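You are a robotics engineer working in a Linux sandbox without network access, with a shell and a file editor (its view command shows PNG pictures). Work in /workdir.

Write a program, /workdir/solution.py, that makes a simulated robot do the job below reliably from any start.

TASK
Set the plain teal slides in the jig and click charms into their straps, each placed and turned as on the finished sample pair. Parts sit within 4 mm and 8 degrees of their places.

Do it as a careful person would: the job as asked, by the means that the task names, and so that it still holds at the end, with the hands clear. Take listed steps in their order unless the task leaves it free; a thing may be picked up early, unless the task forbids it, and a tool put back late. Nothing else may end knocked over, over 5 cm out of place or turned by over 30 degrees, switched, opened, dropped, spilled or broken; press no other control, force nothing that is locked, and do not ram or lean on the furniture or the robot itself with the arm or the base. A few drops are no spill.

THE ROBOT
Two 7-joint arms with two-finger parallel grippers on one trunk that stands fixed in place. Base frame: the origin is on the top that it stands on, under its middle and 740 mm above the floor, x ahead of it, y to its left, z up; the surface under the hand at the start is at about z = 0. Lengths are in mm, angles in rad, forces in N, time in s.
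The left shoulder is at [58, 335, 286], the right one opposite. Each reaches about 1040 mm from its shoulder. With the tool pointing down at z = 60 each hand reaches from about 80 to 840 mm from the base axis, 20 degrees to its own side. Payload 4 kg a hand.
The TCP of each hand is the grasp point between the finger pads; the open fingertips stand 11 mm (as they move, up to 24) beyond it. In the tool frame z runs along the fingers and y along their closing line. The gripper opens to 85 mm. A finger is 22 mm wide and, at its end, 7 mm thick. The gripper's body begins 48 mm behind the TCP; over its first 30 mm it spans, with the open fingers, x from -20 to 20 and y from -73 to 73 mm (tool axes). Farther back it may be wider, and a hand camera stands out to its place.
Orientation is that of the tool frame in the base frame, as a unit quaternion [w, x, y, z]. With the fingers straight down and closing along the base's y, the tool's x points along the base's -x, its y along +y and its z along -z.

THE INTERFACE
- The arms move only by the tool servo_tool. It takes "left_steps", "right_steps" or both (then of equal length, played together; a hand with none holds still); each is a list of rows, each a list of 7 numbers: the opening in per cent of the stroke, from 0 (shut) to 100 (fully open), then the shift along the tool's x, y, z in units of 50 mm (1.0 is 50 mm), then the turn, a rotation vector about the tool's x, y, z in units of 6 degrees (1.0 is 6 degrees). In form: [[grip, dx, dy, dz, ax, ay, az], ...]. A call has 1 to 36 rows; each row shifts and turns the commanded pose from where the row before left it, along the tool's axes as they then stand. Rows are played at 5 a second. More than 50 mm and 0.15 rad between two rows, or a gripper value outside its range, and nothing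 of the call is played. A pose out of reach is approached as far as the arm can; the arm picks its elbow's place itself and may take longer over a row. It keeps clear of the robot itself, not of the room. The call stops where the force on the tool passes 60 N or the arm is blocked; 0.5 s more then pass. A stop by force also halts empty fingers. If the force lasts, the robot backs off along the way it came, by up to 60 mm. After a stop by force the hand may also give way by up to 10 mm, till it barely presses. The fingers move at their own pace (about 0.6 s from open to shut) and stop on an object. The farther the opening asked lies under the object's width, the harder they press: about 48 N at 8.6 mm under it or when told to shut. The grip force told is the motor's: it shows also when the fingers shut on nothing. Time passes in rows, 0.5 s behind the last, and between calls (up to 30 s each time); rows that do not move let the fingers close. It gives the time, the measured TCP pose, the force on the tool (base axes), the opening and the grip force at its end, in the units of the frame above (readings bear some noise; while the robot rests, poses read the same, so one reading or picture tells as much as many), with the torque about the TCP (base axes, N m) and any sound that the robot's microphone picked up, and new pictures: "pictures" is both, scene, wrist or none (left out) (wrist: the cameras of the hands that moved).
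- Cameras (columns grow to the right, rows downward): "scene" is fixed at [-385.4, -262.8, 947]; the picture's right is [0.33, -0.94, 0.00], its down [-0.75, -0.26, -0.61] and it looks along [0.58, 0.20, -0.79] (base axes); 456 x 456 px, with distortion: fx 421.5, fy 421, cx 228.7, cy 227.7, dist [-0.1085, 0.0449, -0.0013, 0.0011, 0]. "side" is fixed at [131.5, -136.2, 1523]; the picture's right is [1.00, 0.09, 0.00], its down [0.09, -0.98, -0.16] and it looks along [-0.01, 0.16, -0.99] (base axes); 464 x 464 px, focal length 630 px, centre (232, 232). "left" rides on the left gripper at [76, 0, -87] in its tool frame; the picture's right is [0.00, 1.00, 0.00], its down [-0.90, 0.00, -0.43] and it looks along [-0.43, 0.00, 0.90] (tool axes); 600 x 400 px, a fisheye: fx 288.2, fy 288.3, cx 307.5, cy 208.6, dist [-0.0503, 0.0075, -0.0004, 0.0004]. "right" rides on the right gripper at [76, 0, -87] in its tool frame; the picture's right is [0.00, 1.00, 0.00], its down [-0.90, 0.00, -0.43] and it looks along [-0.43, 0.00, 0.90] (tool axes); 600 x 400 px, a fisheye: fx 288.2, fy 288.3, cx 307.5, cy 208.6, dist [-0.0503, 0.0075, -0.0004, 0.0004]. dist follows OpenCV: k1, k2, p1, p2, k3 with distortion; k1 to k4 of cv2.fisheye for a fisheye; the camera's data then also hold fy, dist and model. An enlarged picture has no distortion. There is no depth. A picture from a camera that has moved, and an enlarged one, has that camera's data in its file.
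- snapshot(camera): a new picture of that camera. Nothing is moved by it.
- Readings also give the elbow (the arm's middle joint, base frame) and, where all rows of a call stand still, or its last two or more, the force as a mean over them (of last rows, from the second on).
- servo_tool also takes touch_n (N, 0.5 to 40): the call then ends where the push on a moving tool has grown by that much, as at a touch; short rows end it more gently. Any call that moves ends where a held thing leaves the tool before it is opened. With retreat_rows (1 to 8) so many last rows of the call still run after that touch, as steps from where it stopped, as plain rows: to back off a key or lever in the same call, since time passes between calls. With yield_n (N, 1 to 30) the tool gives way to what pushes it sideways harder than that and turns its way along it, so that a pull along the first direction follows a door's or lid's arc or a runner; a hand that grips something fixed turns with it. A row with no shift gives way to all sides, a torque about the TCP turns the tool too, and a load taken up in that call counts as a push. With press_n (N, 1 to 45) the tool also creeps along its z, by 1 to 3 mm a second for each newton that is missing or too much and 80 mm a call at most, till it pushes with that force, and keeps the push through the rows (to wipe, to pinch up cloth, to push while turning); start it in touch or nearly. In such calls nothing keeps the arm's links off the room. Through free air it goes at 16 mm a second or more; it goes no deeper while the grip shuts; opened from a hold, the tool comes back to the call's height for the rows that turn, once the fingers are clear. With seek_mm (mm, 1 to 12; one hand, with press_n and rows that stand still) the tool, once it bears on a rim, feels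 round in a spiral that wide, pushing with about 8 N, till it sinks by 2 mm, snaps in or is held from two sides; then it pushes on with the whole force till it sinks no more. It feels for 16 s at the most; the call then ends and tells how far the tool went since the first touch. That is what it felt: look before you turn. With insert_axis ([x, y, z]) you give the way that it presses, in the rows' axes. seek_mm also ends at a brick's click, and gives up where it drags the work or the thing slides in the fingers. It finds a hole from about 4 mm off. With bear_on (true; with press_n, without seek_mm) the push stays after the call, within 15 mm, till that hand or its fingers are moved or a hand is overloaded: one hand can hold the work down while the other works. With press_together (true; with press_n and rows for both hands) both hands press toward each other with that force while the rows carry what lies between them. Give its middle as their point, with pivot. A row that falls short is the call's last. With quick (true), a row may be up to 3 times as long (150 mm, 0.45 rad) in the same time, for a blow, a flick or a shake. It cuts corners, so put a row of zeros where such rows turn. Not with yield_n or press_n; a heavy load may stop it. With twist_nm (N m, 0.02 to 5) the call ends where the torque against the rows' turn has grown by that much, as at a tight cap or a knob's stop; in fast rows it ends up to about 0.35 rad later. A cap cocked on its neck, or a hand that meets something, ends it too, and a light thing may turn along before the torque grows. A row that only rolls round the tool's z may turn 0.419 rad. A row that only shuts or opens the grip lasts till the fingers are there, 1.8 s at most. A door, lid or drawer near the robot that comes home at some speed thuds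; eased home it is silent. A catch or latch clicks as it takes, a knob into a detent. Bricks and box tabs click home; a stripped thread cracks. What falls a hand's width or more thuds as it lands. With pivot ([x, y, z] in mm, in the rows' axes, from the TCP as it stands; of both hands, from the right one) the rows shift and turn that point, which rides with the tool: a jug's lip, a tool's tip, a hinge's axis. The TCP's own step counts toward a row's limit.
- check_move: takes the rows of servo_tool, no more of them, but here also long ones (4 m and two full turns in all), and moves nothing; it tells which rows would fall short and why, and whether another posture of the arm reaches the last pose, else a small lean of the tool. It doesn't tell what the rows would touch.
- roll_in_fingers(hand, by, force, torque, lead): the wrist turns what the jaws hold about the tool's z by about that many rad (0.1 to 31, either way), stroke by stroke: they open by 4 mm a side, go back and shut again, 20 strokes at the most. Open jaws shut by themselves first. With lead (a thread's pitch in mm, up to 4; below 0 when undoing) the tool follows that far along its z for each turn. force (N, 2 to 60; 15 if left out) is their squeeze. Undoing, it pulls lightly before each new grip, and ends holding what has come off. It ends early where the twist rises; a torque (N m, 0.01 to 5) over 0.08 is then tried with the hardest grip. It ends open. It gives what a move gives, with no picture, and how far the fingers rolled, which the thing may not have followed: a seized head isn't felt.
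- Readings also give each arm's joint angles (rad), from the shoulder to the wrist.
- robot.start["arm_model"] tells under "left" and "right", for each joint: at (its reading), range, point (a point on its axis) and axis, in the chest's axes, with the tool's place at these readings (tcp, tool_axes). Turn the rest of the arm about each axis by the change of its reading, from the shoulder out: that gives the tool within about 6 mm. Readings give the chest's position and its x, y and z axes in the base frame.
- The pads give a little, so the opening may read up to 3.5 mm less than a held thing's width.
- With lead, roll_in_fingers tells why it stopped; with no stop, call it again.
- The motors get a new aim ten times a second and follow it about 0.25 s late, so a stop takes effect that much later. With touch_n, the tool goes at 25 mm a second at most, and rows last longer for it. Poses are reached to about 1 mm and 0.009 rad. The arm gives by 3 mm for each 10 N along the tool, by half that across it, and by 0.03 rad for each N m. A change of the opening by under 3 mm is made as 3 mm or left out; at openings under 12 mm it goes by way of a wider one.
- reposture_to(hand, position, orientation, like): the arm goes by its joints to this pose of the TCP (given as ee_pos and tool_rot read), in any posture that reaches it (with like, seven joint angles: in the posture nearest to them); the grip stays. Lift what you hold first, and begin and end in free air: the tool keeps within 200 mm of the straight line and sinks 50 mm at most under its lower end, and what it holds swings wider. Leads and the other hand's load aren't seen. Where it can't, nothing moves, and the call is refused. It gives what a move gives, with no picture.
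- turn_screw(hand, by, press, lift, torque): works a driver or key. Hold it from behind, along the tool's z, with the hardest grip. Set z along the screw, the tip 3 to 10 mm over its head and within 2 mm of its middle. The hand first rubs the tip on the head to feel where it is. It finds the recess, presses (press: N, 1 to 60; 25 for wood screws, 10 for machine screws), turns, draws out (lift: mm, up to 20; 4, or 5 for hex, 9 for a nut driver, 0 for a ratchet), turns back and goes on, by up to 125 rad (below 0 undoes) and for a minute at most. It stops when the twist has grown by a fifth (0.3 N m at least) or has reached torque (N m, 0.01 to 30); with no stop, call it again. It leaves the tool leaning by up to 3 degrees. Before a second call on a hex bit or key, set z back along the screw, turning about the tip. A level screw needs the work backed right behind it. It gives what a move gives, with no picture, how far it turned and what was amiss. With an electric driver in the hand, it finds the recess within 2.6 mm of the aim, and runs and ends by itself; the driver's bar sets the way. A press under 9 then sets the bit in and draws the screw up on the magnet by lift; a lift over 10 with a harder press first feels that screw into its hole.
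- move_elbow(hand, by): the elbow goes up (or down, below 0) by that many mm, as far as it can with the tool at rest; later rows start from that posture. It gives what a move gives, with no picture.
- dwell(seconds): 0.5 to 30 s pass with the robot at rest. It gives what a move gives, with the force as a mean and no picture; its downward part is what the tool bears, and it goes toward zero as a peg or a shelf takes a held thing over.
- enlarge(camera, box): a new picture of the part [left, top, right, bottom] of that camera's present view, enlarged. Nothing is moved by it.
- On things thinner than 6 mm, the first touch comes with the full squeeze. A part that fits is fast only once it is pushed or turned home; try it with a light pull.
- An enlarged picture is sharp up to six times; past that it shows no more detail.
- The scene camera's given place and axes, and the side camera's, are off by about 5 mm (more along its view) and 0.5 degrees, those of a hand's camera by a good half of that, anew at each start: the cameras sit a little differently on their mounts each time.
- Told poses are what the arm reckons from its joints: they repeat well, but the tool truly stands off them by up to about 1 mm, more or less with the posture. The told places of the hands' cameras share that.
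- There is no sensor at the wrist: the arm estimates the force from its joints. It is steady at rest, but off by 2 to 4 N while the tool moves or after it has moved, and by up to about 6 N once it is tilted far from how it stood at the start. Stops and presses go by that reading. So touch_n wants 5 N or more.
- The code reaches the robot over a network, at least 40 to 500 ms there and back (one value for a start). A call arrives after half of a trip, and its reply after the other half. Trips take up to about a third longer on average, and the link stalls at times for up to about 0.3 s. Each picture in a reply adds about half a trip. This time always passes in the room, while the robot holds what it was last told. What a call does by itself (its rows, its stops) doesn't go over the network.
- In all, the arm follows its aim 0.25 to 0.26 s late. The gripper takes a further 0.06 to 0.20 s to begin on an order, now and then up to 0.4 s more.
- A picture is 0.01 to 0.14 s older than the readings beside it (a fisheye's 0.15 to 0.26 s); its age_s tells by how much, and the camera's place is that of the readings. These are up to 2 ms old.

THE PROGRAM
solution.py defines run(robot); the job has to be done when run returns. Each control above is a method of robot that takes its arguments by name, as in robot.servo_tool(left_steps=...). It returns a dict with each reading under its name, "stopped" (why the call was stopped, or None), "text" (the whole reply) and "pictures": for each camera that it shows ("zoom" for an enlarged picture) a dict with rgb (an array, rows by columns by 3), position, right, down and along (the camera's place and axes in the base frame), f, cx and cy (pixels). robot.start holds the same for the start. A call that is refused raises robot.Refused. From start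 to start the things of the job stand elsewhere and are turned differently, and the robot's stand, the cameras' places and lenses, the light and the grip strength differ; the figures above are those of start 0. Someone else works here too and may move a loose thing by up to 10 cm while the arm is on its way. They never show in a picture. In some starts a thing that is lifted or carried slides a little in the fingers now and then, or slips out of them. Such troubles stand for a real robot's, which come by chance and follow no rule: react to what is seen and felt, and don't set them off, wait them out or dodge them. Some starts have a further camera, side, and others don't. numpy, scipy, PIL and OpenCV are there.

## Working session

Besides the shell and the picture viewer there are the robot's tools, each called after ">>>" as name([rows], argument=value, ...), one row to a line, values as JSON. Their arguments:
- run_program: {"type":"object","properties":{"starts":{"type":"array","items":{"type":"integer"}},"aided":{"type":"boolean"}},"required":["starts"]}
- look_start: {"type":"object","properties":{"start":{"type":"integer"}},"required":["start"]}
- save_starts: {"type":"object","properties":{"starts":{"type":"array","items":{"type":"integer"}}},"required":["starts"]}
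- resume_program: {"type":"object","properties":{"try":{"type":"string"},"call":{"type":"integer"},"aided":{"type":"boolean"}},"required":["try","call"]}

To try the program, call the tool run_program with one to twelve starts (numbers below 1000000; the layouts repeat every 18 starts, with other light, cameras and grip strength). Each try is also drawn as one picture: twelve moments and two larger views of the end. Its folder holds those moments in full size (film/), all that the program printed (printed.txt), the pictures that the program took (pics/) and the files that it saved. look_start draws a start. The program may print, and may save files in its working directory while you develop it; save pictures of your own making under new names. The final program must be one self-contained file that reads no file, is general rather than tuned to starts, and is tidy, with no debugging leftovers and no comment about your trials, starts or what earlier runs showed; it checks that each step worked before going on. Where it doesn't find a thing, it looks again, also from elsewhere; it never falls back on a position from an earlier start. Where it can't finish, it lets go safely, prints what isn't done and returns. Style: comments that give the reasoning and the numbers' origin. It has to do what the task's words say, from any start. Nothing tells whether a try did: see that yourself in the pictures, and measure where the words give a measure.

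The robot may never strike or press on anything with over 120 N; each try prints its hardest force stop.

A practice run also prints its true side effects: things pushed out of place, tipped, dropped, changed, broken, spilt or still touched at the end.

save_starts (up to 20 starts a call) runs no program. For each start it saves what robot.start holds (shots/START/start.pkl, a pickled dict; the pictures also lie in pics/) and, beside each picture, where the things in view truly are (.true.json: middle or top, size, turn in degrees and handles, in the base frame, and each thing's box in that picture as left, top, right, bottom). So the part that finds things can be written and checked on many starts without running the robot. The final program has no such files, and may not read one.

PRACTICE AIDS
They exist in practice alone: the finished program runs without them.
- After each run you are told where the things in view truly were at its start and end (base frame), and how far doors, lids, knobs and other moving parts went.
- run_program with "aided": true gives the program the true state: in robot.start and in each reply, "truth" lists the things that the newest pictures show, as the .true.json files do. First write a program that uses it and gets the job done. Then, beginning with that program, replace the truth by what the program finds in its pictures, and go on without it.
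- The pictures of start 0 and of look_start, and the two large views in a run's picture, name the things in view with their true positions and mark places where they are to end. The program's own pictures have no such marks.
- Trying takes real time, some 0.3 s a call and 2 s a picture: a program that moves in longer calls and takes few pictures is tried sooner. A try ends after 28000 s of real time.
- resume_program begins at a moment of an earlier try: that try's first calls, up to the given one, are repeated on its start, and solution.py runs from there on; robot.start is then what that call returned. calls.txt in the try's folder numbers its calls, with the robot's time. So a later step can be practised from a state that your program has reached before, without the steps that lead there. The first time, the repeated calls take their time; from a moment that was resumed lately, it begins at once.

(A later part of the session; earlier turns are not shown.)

```bash
cd /workdir; cat dev/p6_survey.py
```

```text
# ---------------------------------------------------------------------------------------------
# Finding things.  Colour and size suggest a place; a close look then has to confirm it.
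# ---------------------------------------------------------------------------------------------

FINE, COARSE = 2, 4     # mm a cell, on the maps for charms and for larger things


def colour(hue=(-60, 300), saturation=(0, 1), brightness=(0.3, 9)):
    """A test for a range of colours, as View.hsv gives them."""
    return lambda *hsv: np.all([(low <= c) & (c <= high) for c, (low, high)
                                in zip(hsv, (hue, saturation, brightness))], 0)


TABLE = colour(saturation=(0, 0.25), brightness=(0.55, 9))


def flower_like(hue, saturation, brightness):
    """A flower has just the table's colour.  Its yellow eye tells it best; else the shadow round it."""
    def around(image, radius):
        return np.array([np.roll(image, by, (0, 1)) for by in np.round(circle(radius / FINE, n=12)).astype(int)])

    white = TABLE(hue, saturation, brightness)
    eye = colour((20, 55), (0.5, 1), (0.45, 9))(hue, saturation, brightness) & (around(white, 7.5).mean(0) > 0.9)
    shadow = around(cv2.erode(brightness, np.ones((3, 3))), 12)
    depth = np.minimum(np.median(around(brightness, 6), 0) - np.sort(shadow, 0)[-3],
                       np.median(around(brightness, 20) - shadow, 0))
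    shaded = np.clip(depth / 0.15, 0, 0.85) * (cv2.blur(np.float32(saturation < 0.25), (7, 7)) > 0.9)
    return cv2.dilate(np.maximum(eye, shaded * (around(white, 6).mean(0) > 0.9)), np.ones((5, 5)))


# How a thing looks from above: the colour, size and height of what stands out, the score that
# it usually gets, and how far that part is at least from any other thing.
Cue = namedtuple("Cue", "name test size z usual room")
CUES = {cue.name: cue for cue in (
    Cue("jig", colour((25, 46), (0.22, 0.56)), (244, 240), Jig.TOP, 0.75, 40),
    Cue("rack", colour(saturation=(0, 0.3), brightness=(0.22, 0.6)), (256, 110), Rack.TOP, 0.9, 40),
    Cue("slide", colour((150, 200), (0.28, 1)), (216, 84), 30, 0.65, 25),
    Cue("sign", colour((-25, 15), (0.15, 1), (0.4, 9)), (124, 24), 68, 0.58, 40),
    Cue("heart", colour((-12, 9), (0.58, 1), (0.42, 9)), (16, 16), 10, 0.55, 3),
    Cue("flower", flower_like, (10, 10), 12, 1.0, 3),
    Cue("star", colour((36, 60), (0.56, 1)), (16, 16), 10, 0.4, 3),
    Cue("fish", colour((10, 29), (0.58, 1)), (14, 14), 10, 0.7, 3))}


@lru_cache(maxsize=None)
def matches(view, cue):
    """Rows [x, y, z, yaw, score], the best first.

    The score is the share of the cue's colour inside its size, less the share round it.
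    """
    cell = FINE if cue.name in SHAPES else COARSE
    xs, ys = np.arange(-100, 900, cell), np.arange(-900, 900, cell)
    places = at_height(grid(xs, ys), cue.z)
    mask = cue.test(*view.hsv(places.reshape(len(xs), -1, 3))).astype(np.float32)
    half = np.array(cue.size) / 2
    n = int((norm(half) + 12) / cell)
    offsets = grid(*[np.arange(-n, n + 1) * cell] * 2)
    yaws, scores = rad(np.arange(0, 180, 6) if cell == COARSE else [0]), []
    for yaw in yaws:
        d = box_distance(offsets @ turn(EZ, yaw)[:2, :2], -half, half).reshape(2 * n + 1, -1)
        inside, around = d <= 0, (d > 3) & (d < 12)
        scores.append(cv2.filter2D(mask, -1, inside / inside.sum() - around / around.sum()).ravel())
    rows = np.column_stack([places, yaws[np.argmax(scores, 0)], np.max(scores, 0) / cue.usual])
    rows = rows[rows[:, 4] > 0.25]
    return rows[np.argsort(-rows[:, 4])[:3000]]


# A close view may show no table to measure colours against, so these ranges allow for a cast.
BODIES = {"heart": colour((-18, 10), (0.45, 1), (0, 1)), "flower": colour(saturation=(0, 0.4), brightness=(0, 1)),
          "star": colour((33, 64), (0.45, 1), (0, 1)), "fish": colour((10, 33), (0.45, 1), (0, 1))}
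EYE = colour((20, 62), (0.4, 1), (0, 1))


def coloured(shape, pose, view):
    """Whether a view shows a charm's colour inside its outline, and a flower's eye on its face."""
    def share(test, points):
        return test(*view.hsv(carry(pose, points)[None], white=255)).mean()

    facing = unit(view.eye - pos(pose)) @ pose[:3, 2] > 0.3
    if shape.name == "flower" and facing and share(EYE, shape.face(0.2)) < 0.5:
        return False
    return share(BODIES[shape.name], shape.face(0.75) - MIDDLE) > 0.5


class Missing(Trouble):
    """A thing is not to be had for now; trying again at once would not help."""


class Survey:
    """Looks for things with the hand cameras, and enters them in the room."""

    # Looks that together cover what the hands can reach; each shows 400 mm of the table.
    TILES = at_height(grid((110, 400, 690), np.arange(-600, 601, 300)), 0)

    def __init__(self, room, hands):
        self.room, self.hands = room, hands
        self.bases = []     # things that a charm may lie on; the jig comes first
        self.start_afresh()

    def start_afresh(self):
        """Once a thing has moved, the old pictures mislead."""
        self.views, self.refuted, self.tiles = [], {}, {}
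        matches.cache_clear()

    def make_way(self, hand):
        for other in self.hands:
            if other is not hand and not other.load:
                other.park()

    def look(self, point, radius, distance, count=1, others=()):
        """Pictures of a ball from as many directions, by the hand that has it easier."""
        def effort(hand):
            return abs(norm((point - hand.arm.shoulder)[:2]) - 400) + 120 * hand.parked

        for hand in sorted(self.hands, key=effort):
            with suppress(Trouble):
                self.make_way(hand)
                views = []
                for _ in range(count):
                    views.append(hand.inspect(point, radius, distance, [*others, *views]))
                return views
        raise Trouble("neither hand can look at a place")

    def scan(self, point, radius, distance, others=()):
        """A wide look that is kept for the search.  It also shows where the table is bare."""
        view, = self.look(point, radius, distance, others=others)
        self.views.append(view)
        self.room.set_free(TABLE(*view.hsv(Room.CELLS)))
        return view

    def unexplained(self, view, cue, rows):
        """The matches that no known thing accounts for, and their lines of sight from the top down."""
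        sight = (view.eye - rows[:, :3]) / (view.eye[2] - cue.z)
        rays = rows[:, None, :3] + sight[:, None] * (np.arange(100, 9, -5) - cue.z)[:, None]
        bases = self.bases if cue.name in SHAPES else self.bases[:1] if cue.name == "slide" else ()
        free = self.room.distance(rays, (*self.hands, *bases)).min(1) > cue.room if len(rows) else []
        return rows[free], rays[free]

    def suggest(self, cue, least, near, reach):
        """The best match in any view that is still open, as a point and a yaw; or None."""
        best, score = None, least
        for view in self.views:
            rows = matches(view, cue)
            rows = rows[(rows[:, 4] > score) & (norm(rows[:, :2] - near[:2]) < reach)]
            for point in self.refuted.setdefault(cue, []):
                rows = rows[norm(rows[:, :2] - point[:2]) > max(14, cue.size[0] / 2)]
            rows, rays = self.unexplained(view, cue, rows)
            if len(rows):
                point, (yaw, score) = rows[0, :3], rows[0, 3:]
                for base in self.bases if cue.name in SHAPES else ():   # it may lie on one of these
                    if (d := base.distance_to(rays[0])).min() < 1:
                        point = max(point, rays[0, np.argmax(d < 7)], key=lambda p: p[2])
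                best = point, yaw
        return best

    def find(self, name, confirm, near):
        """Looks about until confirm(point, yaw) accepts a suggestion, and returns what that gives.

        It takes the nearest tiles one by one, less choosy with each, and then the first of them
        again from other directions.
        """
        cue, order = CUES[name], np.argsort(norm(self.TILES - near))
        for step, tile in enumerate([*order[:9], *order[:4], None]):
            for _ in range(2 if step < 3 else 1):
                if spot := self.suggest(cue, max(0.35, 0.75 - 0.08 * step), near, 470 + 20 * step):
                    with suppress(Trouble):
                        return confirm(*spot)
                    self.refuted[cue].append(spot[0])
            if step == 8:
                self.refuted[cue] = []
            taken = self.tiles.setdefault(tile, [])
            if tile is not None and len(taken) <= step // 9:
                with suppress(Trouble):
                    taken.append(self.scan(self.TILES[tile], 200, 450, taken))
        raise Missing(f"no {name} is to be seen")

    def closer(self, name, point, others=()):
        """A close look at a large thing, and the best match in it."""
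        cue = CUES[name]
        radius = max(140, norm(np.array(cue.size)) / 2 + 25)
        view = self.scan(point, radius, 2.2 * radius, others)
        rows = matches(view, cue)
        rows, _ = self.unexplained(view, cue, rows[norm(rows[:, :2] - point[:2]) < cue.size[0] / 2])
        if not len(rows):
            raise Trouble(f"no {name} there")
        return view, rows[0]

    def fit_flat(self, name, edges, point, others=()):
        """The poses in which a large thing may stand there, on the table or on the jig."""
        view, match = self.closer(name, point, others)
        on_jig = name == "slide" and self.bases[0].distance_to(match[None, :3] * (1, 1, 0)) < 1
        return view, search_flat(edges, view, match[:3], Jig.TOP if on_jig else 0)

    def jig_at(self, point, _):
        """Other work has a jig too, but this one's rims are white."""
        jig = Jig(np.eye(4))
        view, ((jig.pose, share), *_) = self.fit_flat("jig", jig.edges, point)
        _, saturation, brightness = view.hsv(carry(jig.pose, np.array(jig.rims(-jig.RIM_WIDTH / 2))))
        if share < 0.6 or np.median(saturation) > 0.25 or np.median(brightness) < 0.55:
            raise Trouble("not the jig")
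        self.bases.append(jig)
        self.room.middle = pos(jig.pose)[:2]
        return self.room.add(jig)

    def rack_at(self, point, _):
        rack = Rack(np.eye(4))
        view, ((rack.pose, share), *_) = self.fit_flat("rack", rack.edges, point)
        if share < 0.5 or not view.shows(carry(rack.pose, rack.edges()[:, :3])).all():
            raise Trouble("not the rack")
        heads = carry(rack.pose, rack.HOLES + HEAD * EZ)[:, None] + at_height(circle(6), 0)
        _, saturation, brightness = view.hsv(heads)
        rack.taken = np.mean((saturation > 0.35) | (brightness > 0.75), 1) > 0.4
        self.bases.append(rack)
        return self.room.add(rack)

    def slide_at(self, point, _):
        """A slide is known by the word on its heel; a finished one has charms over its holes."""
        views = []
        for _ in range(2):      # a steep look may hide the word behind the strap or the lip
            view, fits = self.fit_flat("slide", Slide(np.eye(4)).edges, point, views)
            views.append(view)
            for pose, _ in fits:
                if side := Slide(pose).read_foot(view):
                    heads = carry(pose, HOLES + HEAD * EZ)[:, None] + at_height(circle(6), 0)
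                    return self.room.add(Slide(pose, side, CUES["slide"].test(*view.hsv(heads)).mean() < 0.4))
        raise Trouble("not a slide")

    def sign_at(self, point, _):
        """Colour gives the red word's place, and its direction to about 10 degrees."""
        views = []
        for _ in range(2):      # one look may only graze the card
            view, match = self.closer("sign", point, views)
            views.append(view)
            yaws = match[3] + rad(grid((-90, 90), np.arange(-12, 13, 2)).sum(1))
            sign = max(map(Sign, flat_pose(*match[:2], 0, yaws)), key=lambda sign: sign.read(view))
            note("sign", pos(sign.pose), deg(yaw_of(sign.pose)), sign.read(view))
            if sign.read(view) > 0.55:
                return self.room.add(sign)
        raise Trouble("not the sign")

    def settle(self, shape, pose, views):
        """Moves a charm along the views until it rests on something; also gives how unlikely that is.

        Two views tell its distance to about 2.5 mm.  The table's height is known to 0.5 mm, and
        the other things to 1.5 mm; a peg may be in one of their holes.
        """
        steps = np.arange(-5, 5.1, 0.5)
        poses = moved(pose, np.outer(steps, unit(sum(view.eye - pos(pose) for view in views))))
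        skin = carry(poses, shape.skin)
        table, things = skin[..., 2].min(1) / 0.5, self.room.distance(skin, self.hands) / 1.5
        sunk = np.minimum(table, things[:, shape.skin[:, 2] >= 0].min(1)).clip(max=0)
        afloat = np.minimum(table, things.min(1)).clip(min=0)
        cost = sunk ** 2 + afloat ** 2 + (steps / 2.5) ** 2
        cost[self.room.distance(carry(poses, MIDDLE[None]), self.hands)[:, 0] < 2] = np.inf     # inside something
        return poses[np.argmin(cost)], cost.min()

    def charm_at(self, shape, point, _):
        """Two close views give a charm's pose.

        Colour puts its middle up to 12 mm off.  By chance, up to half of the edges find a match.
        """
        views, best, score = self.look(point, 32, 225, 2), None, 0.0
        known = [solid for solid in self.room.solids if getattr(solid, "shape", None) is shape]
        for centre in point + at_height([(0, 0), *circle(9, n=5)], 0):
            for pose, share in search_charm(shape, views, centre):
                if any(solid.distance_to(carry(pose, MIDDLE[None])) < 3 for solid in known):
                    continue
                if share > max(0.55, score) and all(coloured(shape, pose, view) for view in views):
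                    pose, cost = self.settle(shape, pose, views)
                    if cost < 6 and share - 0.03 * cost > score:
                        best, score = pose, share - 0.03 * cost
            if score > 0.9:     # seen edge-on, even a wrong turn may fit nearly this well
                break
        note("charm", shape.name, point, round(score, 2), *(() if best is None else (pos(best), best[:3, 2])))
        if best is None:
            raise Trouble(f"no {shape.name} there")
        return self.room.add(Charm(shape, best))

    def read_strap(self, pose):
        """The charms that show in the holes of a slide with that pose; if one is unclear, from elsewhere."""
        def likeliest(hole, pair):
            return max(((share * all(coloured(shape, fit, view) for view in pair), Charm(shape, fit))
                        for shape in SHAPES.values()
                        for fit, share in search_charm(shape, pair, hole, upright=True)),
                       key=lambda option: option[0])

        sure = 0.7      # a fish that faces the wrong way can match 0.6 of its edges
        holes, views, readings = carry(pose, HOLES + MIDDLE), [], []
        for _ in range(3):
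            with suppress(Trouble):
                views += self.look(holes.mean(0), 46, 200, 2, views)
                readings.append([likeliest(hole, views[-2:]) for hole in holes])
                note("strap", np.array([r[0] for r in readings[-1]]) * 100, *[r[1] for r in readings[-1]])
                if min(share for share, _ in readings[-1]) > sure:
                    break
        best = max(readings, key=lambda reading: sum(min(share, sure) for share, _ in reading), default=[])
        return [charm for share, charm in best if share > 0.55]

    def read_sample(self, sample):
        """For each hole: the charm's shape, and its pose on the slide."""
        charms = self.read_strap(moved(sample.pose, MAT * EZ))
        if len(charms) < len(HOLES):
            raise Trouble("the charms on the sample can't be made out")
        # The row of its charms tells the slide's turn better than its outline does.
        places = np.array([pos(self.room.add(charm).pose) for charm in charms])
        (xx, xy), (yx, yy) = (HOLES - HOLES.mean(0)).T[:2] @ places[:, :2]
        yaw = np.arctan2(xy - yx, xx + yy)
        note("sample", [(c.shape.name, round(float(deg(yaw_of(c.pose) - yaw)), 1)) for c in charms], deg(yaw))
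        return [(charm.shape, flat_pose(*hole, yaw_of(charm.pose) - yaw))
                for charm, hole in zip(charms, HOLES)]
```

```bash
cd /workdir; sed -n 1,330p dev/p8_job.py
```

```text
# ---------------------------------------------------------------------------------------------
# The job
# ---------------------------------------------------------------------------------------------

class Socket:
    """A hole in a plain slide, with the charm that the sample has there."""

    def __init__(self, slides, side, shape, place):
        self.slides, self.side, self.shape = slides, side, shape
        self.places = place @ flat_pose(0, 0, 0, np.arange(shape.symmetry) * 2 * np.pi / shape.symmetry)
        self.face = edges_of([carry(place, at_height(shape.outline, HEAD))], 1.0)
        self.name = f"the {shape.name} charm on the {Slide.FEET[side].lower()} slide"

    @property
    def goals(self):
        return self.slides[self.side].pose @ self.places

    def offset(self, pose):
        """How far a charm is from its place here, in mm and in degrees."""
        off = inv(self.goals) @ pose
        return norm(pos(off[0])), deg(norm(rotvec(rot(off))).min())

    def distance_to(self, points, far=60.0):
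        """Once filled it counts as a solid, which goes wherever its slide goes."""
        if self.side not in self.slides:
            return np.full(len(points), float(far))
        return Charm(self.shape, self.goals[0]).distance_to(points, far)


class Job:
    ATTEMPTS = 6
    PROUD = 1.2     # a peg drops into the strap until the head is this far above it
    LEVEL = (3, 3, 0.01), (1e-4, 1e-4, 0.02)    # how far a thing that stands flat may be off

    def __init__(self, robot):
        self.link, self.room = Link(robot), Room()
        self.hands = [Hand(self.link, self.room, name) for name in ("left", "right")]
        self.survey, self.planner = Survey(self.room, self.hands), Planner(self.room, self.hands)
        self.jig = self.rack = None
        self.slides, self.samples, self.seated = {}, {}, set()      # by side
        self.charms, self.sockets = [], []      # those that are still loose, and still open
        self.filled = {side: [] for side in Slide.FEET}
        self.subject = None     # the thing that is being handled
        self.last_seen = None   # where a thing was that has to be looked for again
        self.hideouts = {}      # by shape: what may be done to which slide to uncover a lost charm
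        self.late = False       # whether every socket has had its turn

    # ---- knowing where things are

    def look_round(self):
        survey = self.survey
        for hand in self.hands:
            hand.park()
        ahead = np.array([330.0, 0, 0])     # the middle of what both hands can reach
        for hand in self.hands:
            if not hand.calibrate():    # the pads may stand out better against the table
                with suppress(Trouble):
                    survey.make_way(hand)
                    hand.inspect(ahead, 200, 450)
                    hand.calibrate()
        with suppress(Trouble):
            survey.scan(ahead, 400, 480)
        self.jig = survey.find("jig", survey.jig_at, ahead)
        middle = pos(self.jig.pose)
        while len(self.slides) + len(self.samples) < 4:
            self.find_slide(middle)
        for sample in self.samples.values():
            self.room.add(Solid(sample.pose, (-118, -69, 0), (118, 69, MAT)))
        with suppress(Trouble):     # the job can be done without these two
            self.rack = survey.find("rack", survey.rack_at, middle)
        with suppress(Trouble):
            survey.find("sign", survey.sign_at, pos(self.samples[-1].pose))
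        for side, sample in self.samples.items():
            self.sockets += [Socket(self.slides, side, *item) for item in survey.read_sample(sample)]
        # Wide shapes go in first, while the fingers have room on the strap.
        self.sockets.sort(key=lambda socket: list(SHAPES).index(socket.shape.name))
        for shape in SHAPES.values():
            with suppress(Trouble):
                self.find_charms(shape, middle)
        if self.rack:
            for hole in carry(self.rack.pose, Rack.HOLES[self.rack.taken]):
                if self.room.distance(hole[None] + MIDDLE, (self.rack,)) > 0:
                    self.room.add(Rod(hole, hole + (HEAD + 1) * EZ, 15))    # a charm for other work

    def find_slide(self, near):
        slide = self.survey.find("slide", self.survey.slide_at, near)
        if slide.finished and slide.side not in self.samples:
            self.samples[slide.side] = slide
        else:
            self.slides[slide.side], slide.riders = slide, self.filled[slide.side]
            self.find_tilt(self.survey.views[-1], slide)
        note("slide", slide.side, slide.finished, pos(slide.pose), deg(yaw_of(slide.pose)), slide.pose[:3, 2] * 57.3)

    def find_lost_slides(self):
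        while len(self.slides) < len(Slide.FEET):
            self.find_slide(self.look_again())

    def find_tilt(self, view, slide):
        """Fits a slide anew, now with its charms.  After a slip it may lean on the jig or on its fellow."""
        fits = search_flat(slide.edges, view, pos(slide.pose) + Slide.LIP * EZ, pos(slide.pose)[2])
        level = next((pose for pose, _ in fits if abs(yaw_of(inv(pose) @ slide.pose)) < rad(12)), slide.pose)
        slide.pose, strap = level, carry(level, HOLES).mean(0)
        sight = (view.eye - strap) / (view.eye - strap)[2]
        most, best = self.refit(view, slide, self.LEVEL), slide.pose
        if self.room.distance(carry(level, slide.skin), (slide, *slide.riders, *self.hands)).min() > 8:
            return
        for tilt in sorted(grid((0, -8, 8, -18, 18), (0, -6, 6, -14, 14), [0]), key=norm):
            if most > 0.7 and norm(tilt) > 11:      # the right pose shows 0.75 to 0.9 of its edges
                break
            R = rot(level) @ from_rotvec(rad(tilt))
            pose = pose_of(R, strap - R @ HOLES.mean(0))
            slide.pose = moved(pose, sight * (pos(level)[2] - carry(pose, slide.skin)[:, 2].min()))
            if (share := self.refit(view, slide, (6, 0.1))) > most + 0.03 and slide.leaning:
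                most, best = share, slide.pose
        slide.pose = best

    def loose(self, shape):
        return [charm for charm in self.charms if charm.shape is shape]

    def charms_at(self, slide):
        """The loose charms that lie in a slide, or too near it for a finger and its backing."""
        return [charm for charm in self.charms if slide.distance_to(carry(charm.pose, charm.skin)).min() < 20
                and not any(socket.offset(charm.pose)[0] < 3.5 for socket in self.sockets)]

    def find_charms(self, shape, near):
        """Finds as many of a shape as the open holes ask for."""
        while len(self.loose(shape)) < sum(socket.shape is shape for socket in self.sockets):
            self.charms.append(self.survey.find(shape.name, partial(self.survey.charm_at, shape), near))

    def forget(self, thing):
        """A thing that slipped, toppled or was moved has to be found anew."""
        self.last_seen, self.subject = pos(thing.pose) * (1, 1, 0), None
        for known in (self.room.solids, self.survey.bases, self.charms):
            if thing in known:
                known.remove(thing)
        if isinstance(thing, Slide):
            del self.slides[thing.side]
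            self.seated.discard(thing.side)
        else:
            self.suspect(thing.shape, self.last_seen)

    def suspect(self, shape, spot):
        """A charm that is lost near the slides may roll between them, or else under a strap."""
        ways = {side: slide.distance_to(spot[None], 200)[0] for side, slide in self.slides.items()}
        if near := [side for side in sorted(ways, key=ways.get) if ways[side] < 120]:
            self.hideouts[shape] = list(product(near, (self.take_out, self.tip_out)))

    def look_again(self):
        """Looks round where the lost thing was, farther than the 100 mm that it may have been moved."""
        near = pos(self.jig.pose) if self.last_seen is None else self.last_seen
        self.last_seen = None
        self.survey.start_afresh()
        with suppress(Trouble):
            self.survey.scan(near, 170, 380)
        return near

    def find_lost_charms(self, shape):
        """Looks for all of a shape that are wanted; one is enough to go on with."""
        while True:
            with suppress(Missing):
                self.find_charms(shape, self.look_again())
            if self.loose(shape):
                return
            if not (self.late and self.hideouts.get(shape)):
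                raise Missing(f"no {shape.name} charm is to be seen")
            side, uncover = self.hideouts[shape].pop(0)
            note("plan: uncover", side, uncover.__name__)
            uncover(self.slides[side])

    def refit(self, view, thing, doubt, edges=None):
        """Corrects a thing's pose by one picture; returns the share of its edges seen, or else 0."""
        # Charms and holes have crisp edges; the rounded ones of the larger things are less sure.
        crisp = isinstance(thing, Charm) or edges is not None
        reaches = (3, 2, 1.2, 0.7, 0.6) if crisp else (6, 4, 2.5, 1.5, 1.5)
        without = (thing,) if crisp else (thing, *thing.riders)

        def visible(_, pose):
            e = thing.edges(view, pose) if edges is None else edges
            points = carry(pose, e[:, :3])
            sight = points[:, None] + unit(view.eye - points)[:, None] * np.arange(1.5, 90, 2.5)[:, None]
            return e[view.shows(points) & (self.room.distance(sight, without, 5.0).min(1) > 0.4)]

        if len(visible(view, thing.pose)) < 20:     # hidden: what was known has to do
            note("refit", thing, "hidden")
            return 0.5
        pose, share = thing.pose, 0.0
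        for aside in [(0, 0), *circle(2.8, n=6)]:   # a fit may lock on to the wrong edges
            start = moved(thing.pose, rot(view.pose)[:, :2] @ aside)
            fit = fit_pose(visible, [view], start, reaches, doubt, thing.pose)
            if fit[1] > share + 0.03:
                pose, share = fit
            if share > 0.8:
                break
        # One picture tells distance poorly, to about 1.5 mm: trust only what goes beyond that.
        if isinstance(thing, Charm):
            ray = unit(pos(pose) - view.eye)
            pose = moved(pose, -ray * np.clip(0.7 * ray @ (pos(pose) - pos(thing.pose)), -1.5, 1.5))
        note("refit", thing, pos(pose) - pos(thing.pose), deg(rotvec(rot(pose) @ rot(thing.pose).T)), round(share, 2), len(visible(view, pose)), np.array(aside))
        keep(view, visible(view, pose), pose)
        if share <= 0.5:    # no more than chance gives
            return 0.0
        thing.pose = pose
        return share

    def confirm(self, hand, thing):
        """Makes sure that a charm or a slide is where it is thought to be, and how exactly."""
        if isinstance(thing, Charm):
            there = self.refit(hand.look(carry(thing.pose, MIDDLE[None])[0], 24), thing, (2, 0.3))
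        else:
            there = self.refit(hand.look(carry(thing.pose, HOLES).mean(0), 70), thing, (4, 0.05))
        if not there:
            raise Trouble(f"the {thing.name} is not where it was")
        if hand.load is thing:
            hand.grasp = inv(hand.pose) @ thing.pose

    # ---- handling

    def take(self, hold, thing):
        hand, self.subject = hold.hand, thing
        hand.width = hold.width
        note("take", thing, hand.name, round(hold.score, 2), "lean", deg(np.arccos(-0.99999 * (thing.pose @ hold.pose)[2, 2])).round(), "width", round(hold.width, 1))
        self.survey.make_way(hand)
        hand.set_opening(hold.width + SPARE)
        hand.travel(thing.pose @ hold.pose @ shift(0, 0, -thing.STANDOFF))
        self.confirm(hand, thing)
        goal = thing.pose @ hold.pose
        hand.go_straight(goal @ shift(0, 0, -thing.STANDOFF / 2))
        if (short := hand.feel_to(goal)) > 2.5:
            raise Trouble(f"the fingers met something {short:.1f} mm short of the {thing.name}")
        for opening in thing.squeezes:
            hand.set_opening(opening)
            if hand.read("gripper_force") > 15:
                break
        for _ in range(5):      # the grip is not safe as long as the foam is still giving
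            if hand.opening == Slide.SQUASHED and hand.read("gripper_force") > 13:
                hand.set_opening(hand.opening)
        note("shut", short, hand.gap, hand.read("gripper_force"))
        if not (hand.holding and hold.width - hold.give < hand.gap < hold.width + 3.5):
            raise Trouble(f"the fingers shut to {hand.gap:.1f} mm on the {thing.name}")
        hand.load, hand.grasp = thing, inv(hand.pose) @ thing.pose

    def pick_up(self, hold, thing):
        """Takes a thing and lifts it; returns where it was."""
        self.take(hold, thing)
        place = thing.pose
        hold.hand.go_straight(moved(hold.hand.pose, LIFT * EZ), step=10)
        return place

    def release(self, hand):
        back = shift(0, 0, -hand.load.STANDOFF)
        hand.let_go()
        hand.go_straight(hand.pose @ back, step=12)

    def carry_aside(self, hand, poses, radius):
        """Takes what a hand holds to a free spot; returns the spot and the tool's poses there."""
        for spot, tools in islice(self.planner.free_spots(hand, poses, radius), 4):
            with suppress(NoWay):
                hand.travel(tools[0])
                return spot, tools
        raise NoWay(f"there is no free place for the {hand.load.name}")

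    def set_down(self, hand):
        """Lays what a hand holds on another part of the table; failing that, where it is."""
        thing = hand.load
        attitude = turn(EZ, yaw_of(thing.pose)) if isinstance(thing, Slide) else rot(thing.pose)
        skin = thing.skin @ attitude.T
        with suppress(NoWay):
            self.carry_aside(hand, pose_of(attitude[None], (20 - skin[:, 2].min()) * EZ), norm(skin[:, :2]).max())
        hand.feel_to(moved(hand.pose, -EZ * (carry(thing.pose, thing.skin)[:, 2].min() + 1)))
        self.release(hand)
        self.forget(thing)

    # ---- the slides

    def pocket(self, side):
        """Where a slide should be.  The arm gives as it presses, which drags the slide away from
        the robot by about 0.3 mm a charm; so it starts that much nearer."""
        return moved(self.jig.pocket(side), -0.3 * (len(HOLES) - len(self.filled[side])) * EX)

    def misfit(self, slide):
        """A slide's pose in its pocket.  One picture shows both, so the camera's errors cancel."""
        self.subject, slide.pose = slide, flat_pose(*pos(slide.pose)[:2], Jig.TOP, yaw_of(slide.pose))
        view, = self.survey.look(pos(slide.pose) + Slide.LIP * EZ, 135, 300)
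        if not (self.refit(view, slide, self.LEVEL) and self.refit(view, self.jig, self.LEVEL)):
            raise Trouble(f"the {slide.name} is not to be seen in its pocket")
        self.subject = None
        off = inv(self.pocket(slide.side)) @ slide.pose
        note("misfit", slide, pos(off), deg(yaw_of(off)), "abs", pos(slide.pose), pos(self.jig.pose))
        return off

    def slide_hold(self, slide, *places, lean=None):
        """The best hold that also suits those places, or else one that only takes the slide."""
        for stops in ([slide.pose, *places], [slide.pose]):
            if holds := self.planner.slide_holds(slide, stops, lean):
                return holds[0]
        raise Trouble(f"no hand reaches the {slide.name}")

    def lower_slide(self, hand, goal):
        """Sets the held slide in its pocket; True if it went down into it."""
        slide = hand.load
        hand.travel(moved(goal, LIFT * EZ) @ inv(hand.grasp))
        if abs(hand.grasp[1, 0]) > 0.7:     # held by the strap; from the sole the camera has no view of it
            slide.squash = hand.gap / np.ptp(STRAP_ENDS)
            self.confirm(hand, slide)
            slide.squash = 1.0
        tool = goal @ inv(hand.grasp)
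        hand.go_straight(moved(tool, (LIFT - 5) * EZ), step=10)
        short = hand.feel_to(moved(tool, -3 * EZ))
        note("seat short", short)
        self.release(hand)
        slide.pose, self.subject = goal, None
        return short < 5.5      # on the rim it stands 5 mm higher

    def move_slide(self, slide, off):
        """Lifts a slide into its pocket, by its misfit if that is known; True if it went down into it."""
        hold = self.slide_hold(slide, self.pocket(slide.side))
        start = self.pick_up(hold, slide)
        if len(hold.places) == 1:       # the other hand has to finish this
            self.set_down(hold.hand)
            return False
        goal = hold.places[1] if off is None else flat_pose(*pos(start)[:2], Jig.TOP, yaw_of(start)) @ inv(off)
        return self.lower_slide(hold.hand, goal)

    def take_out(self, slide):
        """Stands a slide on the open table, to get at what lies beside it."""
        hold = self.slide_hold(slide)
        place = self.pick_up(hold, slide)
        self.set_down(hold.hand)
```

```bash
cd /workdir; sed -n 331,630p dev/p8_job.py
```

```text
        self.find_lost_slides()
        self.last_seen = pos(place) * (1, 1, 0)

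    def tip_out(self, slide):
        """Tips a slide, toes down, until what lies in it falls over its lip; then puts it in its pocket.

        The hand leans over the heel at first, so that it need not lean as far the other way.
        """
        hold = self.slide_hold(slide, self.pocket(slide.side), lean=rad(-30))
        self.seated.discard(slide.side)
        self.pick_up(hold, slide)
        tilts = pose_of(turn(EY, rad([30, 65, 100])), 20 * EZ) @ shift(-slide.high[0], 0, 0)
        spot, tools = self.carry_aside(hold.hand, tilts, 40)
        for tool in tools[[1, 2, 1]]:
            hold.hand.travel(tool)
        self.lower_slide(hold.hand, hold.places[-1])
        self.last_seen = spot

    def nudge(self, slide):
        """Shifts a slide on the pocket's floor, which is more exact than lifting it again."""
        hold, motion = self.slide_hold(slide), self.pocket(slide.side) @ inv(slide.pose)
        self.take(hold, slide)
        hold.hand.feel_to(motion @ hold.hand.pose)
        self.release(hold.hand)
        slide.pose, self.subject = self.pocket(slide.side), None

    def seat(self, side):
        """Sets a slide in its pocket.  That has some play, so a look has to find it in the middle."""
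        down, marks = True, np.vstack([HOLES, np.zeros(3)])
        for allowed in np.linspace(2.4, 3.2, 7):    # of the job's 4 mm; a look errs by about 0.7
            self.find_lost_slides()
            slide, off = self.slides[side], None
            error = norm(carry(slide.pose, marks) - carry(self.pocket(side), marks)).max()
            if error < 12 and not slide.leaning:
                off = self.misfit(slide)
                error = norm(carry(off, marks) - marks).max()
            if off is None or not down or error > 6:
                down = self.move_slide(slide, off)
            elif error > allowed and not slide.fragile:
                self.nudge(slide)
            else:
                self.seated.add(side)
                if slide not in self.survey.bases:
                    self.survey.bases.append(slide)
                return
        raise Trouble(f"the {Slide.FEET[side].lower()} slide won't sit in its pocket")

    # ---- the charms

    def insert(self, hand, base, goal):
        """Stands the held charm in a hole of a strap or of the rack."""
        charm, place, snaps = hand.load, inv(base.pose) @ goal, self.link.snaps
        hand.travel(moved(goal, LIFT * EZ) @ inv(hand.grasp))
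        self.confirm(hand, charm)
        view = hand.look(pos(goal), 52)
        if not self.refit(view, base, self.LEVEL, base.RINGS):
            if base is not self.rack:
                self.seated.discard(base.side)
            raise Trouble("the hole is not where it was")
        # The peg's tip finds the hole from 1.5 mm off.  A miss is likeliest along the line of sight.
        sight = unit((pos(goal) - view.eye) * (1, 1, 0))
        for aside in [np.zeros(3), *(turn(EZ, rad([0, 180, 60, 240, 120, 300])) @ sight * 2.4)]:
            tool = moved(base.pose @ place, aside) @ inv(hand.grasp)
            hand.go_straight(moved(tool, (PEG + 4) * EZ), step=10)
            short = hand.feel_to(tool)
            if PEG - 3 < short < PEG - 0.5:     # the tip is in, and its taper rubs on the rim
                note("insert rubs", short)
                short = hand.feel_to(tool, force=14)
            note("insert short", short, hand.read("force"), aside)
            if short < PEG - 3:
                break
            hand.go_straight(moved(hand.pose, 6 * EZ))
        else:
            raise Trouble(f"the {charm.name} missed its hole")
        self.release(hand)
        charm.snapped = self.link.snaps > snaps     # a light fit may go home at once
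        charm.pose = moved(base.pose @ place, EZ * self.PROUD * (base is not self.rack))
        self.confirm(hand, charm)
        self.subject = None

    def rack_places(self):
        """Upright poses in the rack's roomiest holes."""
        if not self.rack:
            return []
        holes = carry(self.rack.pose, Rack.HOLES)
        room = self.room.distance(holes + 30 * EZ, (self.rack, *self.hands), 90.0)
        free = self.room.distance(holes + MIDDLE, (self.rack, *self.hands)) > 20
        best = [i for i in np.argsort(-room) if free[i]][:3]
        return list(pose_of(turn(EZ, np.arange(8) * np.pi / 4)[:, None], holes[best]).reshape(-1, 4, 4))

    def in_rack(self, charm):
        return charm.pose[2, 2] > 0.95 and norm(carry(self.rack.pose, Rack.HOLES) - pos(charm.pose)).min() < 4

    def hand_over(self, charm, give, take, meeting):
        self.pick_up(give, charm)
        give.hand.travel(meeting @ inv(give.hand.grasp))
        self.take(take, charm)
        self.release(give.hand)
        give.hand.park()

    def best_hold(self, charms, grips, *stops):
        """The best hold on any of these charms, with that charm; or None."""
        options = [(hold, charm) for charm in charms
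                   for hold in self.planner.holds(charm, grips(charm), [charm.pose], *stops)[:1]]
        return max(options, key=lambda option: option[0].score, default=None)

    def move_aside(self, charms):
        """Lays one of these charms on the open table, or else does something for more room round it."""
        if option := self.best_hold(charms, pinches):
            note("plan: relocate")
            self.pick_up(*option)
            return self.set_down(option[0].hand)
        pairs = [(slide, charm) for slide in self.slides.values() for charm in self.charms_at(slide) if charm in charms]
        if not pairs:   # bare table beside it may give the hand more room
            self.survey.scan(pos(charms[0].pose), 240, 450)
            raise Trouble(f"the fingers find no room round the {charms[0].name}")
        slide, charm = min(pairs, key=lambda pair: (pair[0].fragile, len(pair[0].riders)))
        if slide.riders and not self.late:
            raise Missing(f"the {charm.name} lies too close to a slide, and has to wait")
        note("plan: free", charm, slide, slide.bears(charm))
        if slide.bears(charm):
            self.forget(charm)
            return self.tip_out(slide)
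        self.take_out(slide)
        self.forget(charm)      # it may have leant on the slide

    def bring(self, socket, charms):
        """Takes one of these charms to the socket, or else a step nearer to it."""
        targets = [(self.slides[socket.side], socket.goals), (self.rack, self.rack_places())]
        for base, goals in targets:
            loose = [charm for charm in charms if base is not self.rack or not self.in_rack(charm)]
            if option := self.best_hold(loose, lambda charm: head_grips(charm.shape, 45), goals):
                hold, charm = option
                note("plan: direct to", base)
                self.pick_up(hold, charm)
                return self.insert(hold.hand, base, hold.places[1])
        for (base, goals), charm in product(targets, charms):
            if plan := self.planner.handover(charm, goals):
                note("plan: handover to", base)
                self.hand_over(charm, *plan)
                return self.insert(plan[1].hand, base, plan[1].places[0])
        self.move_aside(charms)

    def press(self, charm):
        """Pushes a charm home with shut fingertips, by steps, until it snaps."""
        level = pose_of(p=carry(charm.pose, (HEAD + EMBLEM) * EZ[None])[0])
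        tools = pose_of(turn(EZ, np.arange(12) * np.pi / 6) @ DOWN, fingertip(0) * EZ)
        holds = self.planner.feasible([Hold(0, None, tool, 0, 0, [moved(level, 3 * EZ)]) for tool in tools], charm)
        if not holds:
            raise Trouble(f"no hand can press the {charm.name}")
        hold = max(holds, key=lambda hold: hold.score - min(1, hold.hand.error(level @ hold.pose) / 200))
        hand, touch, snaps, self.subject = hold.hand, level @ hold.pose, self.link.snaps, charm
        self.survey.make_way(hand)
        hand.width = 0.0
        hand.set_opening(0)
        hand.travel(moved(touch, 12 * EZ))
        hand.feel_to(moved(touch, -3 * EZ))
        for force in (20, 28, 36, 45):      # push fits take 5 to 45 N
            if self.link.snaps <= snaps:
                hand.play(hand.aim[None], rest=5, press_n=force)
                note("press", force, (pos(hand.pose) - pos(touch)).round(1), hand.read("force"), self.link.snaps - snaps)
        # The aim has crept on below the tool, so part of the way back only takes up the slack.
        hand.play(straight(hand.aim, moved(hand.aim, 50 * EZ), 10), rest=1)
        if self.link.snaps <= snaps:
            raise Trouble(f"the {charm.name} did not click")
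        self.subject = None

    def fill(self, socket):
        for _ in range(12):
            self.find_lost_slides()
            if self.last_seen is not None or not self.loose(socket.shape):
                self.find_lost_charms(socket.shape)
            if socket.side not in self.seated:
                if in_the_way := self.charms_at(Slide(self.pocket(socket.side), socket.side)):
                    self.move_aside(in_the_way)
                    continue
                self.seat(socket.side)
            charms = self.loose(socket.shape)
            near = [charm for charm in charms if socket.offset(charm.pose)[0] < 20]
            if near:
                distance, angle = socket.offset(near[0].pose)
                note("offset", round(distance, 1), round(angle, 1))
                if distance < 3.5 and angle < 5:
                    if not near[0].snapped:
                        self.press(near[0])
                    self.charms.remove(near[0])
                    self.sockets.remove(socket)
                    self.room.solids[self.room.solids.index(near[0])] = socket
                    self.filled[socket.side].append(socket)
                    return
            self.bring(socket, near or charms)
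        raise Trouble(f"{socket.name} won't sit right")

    # ---- the whole

    def recover(self):
        """After a mishap: nothing stays in the hands, and nothing is taken for known."""
        for hand in sorted(self.hands, key=lambda hand: hand.load is not None):
            for _ in range(2):
                with suppress(Trouble):
                    if hand.load and hand.holding:
                        self.set_down(hand)
            with suppress(Trouble):
                if not hand.parked and hand.clearance(hand.pose[None])[0] < 15:
                    hand.let_go()
                    hand.go_straight(hand.pose @ shift(0, 0, -45))
            hand.load = None
        if self.subject:
            self.forget(self.subject)

    def persist(self, step, *arguments):
        for attempt in range(self.ATTEMPTS):
            self.planner.whim = 0.6 * attempt
            try:
                return step(*arguments)
            except Trouble as trouble:
                print(f"Setback: {trouble}.")
                self.recover()
                if isinstance(trouble, Missing):
                    return

    @property
    def popped(self):
        """Whether a charm was heard to pop out, and not to snap in again."""
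        return self.link.snaps < sum(map(len, self.filled.values()))

    def press_again(self):
        """A charm that has popped out may still stand in its hole; the sound doesn't tell which one."""
        for socket in sum(self.filled.values(), []):
            if self.popped and socket.side in self.seated:
                with suppress(Trouble):
                    self.press(Charm(socket.shape, socket.goals[0]))
                self.subject = None

    def check(self, side):
        """The sockets of a slide that don't look as on the sample, by the job's 4 mm and 8 degrees."""
        charms = self.survey.read_strap(self.slides[side].pose)
        for socket in self.filled[side]:
            # Two views tell height only to about 2.5 mm; the click has vouched for that.
            poses = [flat_pose(*pos(charm.pose)[:2], pos(socket.goals)[0, 2], yaw_of(charm.pose))
                     for charm in charms if charm.shape is socket.shape]
            note("check", socket.shape.name, np.array([socket.offset(pose) for pose in poses]))
            if not any(distance < 4 and angle < 8 for distance, angle in map(socket.offset, poses)):
                yield socket

    def reopen(self, socket):
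        self.filled[socket.side].remove(socket)
        self.room.solids.remove(socket)
        self.sockets.append(socket)
        self.suspect(socket.shape, pos(socket.goals[0]))

    def fill_all(self):
        for socket in list(self.sockets):
            note("=====", socket.name)
            self.persist(self.fill, socket)

    def seat_all(self):
        """The nearer slide goes first, so that the other one need not be carried over it."""
        self.seated.clear()
        ways = {side: norm(pos(slide.pose) - pos(self.jig.pose)) for side, slide in self.slides.items()}
        for side in sorted(Slide.FEET, key=lambda side: ways.get(side, np.inf)):
            self.persist(self.seat, side)

    def work(self):
        """Does what can be done, and returns what is left."""
        self.look_round()
        self.seat_all()
        self.fill_all()
        self.late = True    # what failed may succeed now that the other charms are out of the way
        for tries_left in (2, 1, 0):
            self.fill_all()
            self.seat_all()     # the pegs may have shifted the slides
            faults = [socket for side in sorted(self.seated) for socket in self.check(side)]
            if not (faults and self.popped and tries_left):
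                break
            for socket in faults:
                self.reopen(socket)
        self.press_again()
        return ([f"the {foot.lower()} slide is not in the jig" for side, foot in Slide.FEET.items()
                 if side not in self.seated]
                + [f"{socket.name} is not clicked in" for socket in self.sockets]
                + [f"{socket.name} is not seen to sit as on the sample" for socket in faults]
                + ["a charm has popped out again"] * self.popped)


def run(robot):
    job, left = Job(robot), ["the job was broken off"]
    try:
        left = job.work()
    except Trouble as trouble:
        left = [f"the job was broken off, as {trouble}"]
    finally:
        job.recover()
        for hand in job.hands:
            hand.park()
        print("Not done: " + "; ".join(left) + "." if left else "Both slides are finished.")
```

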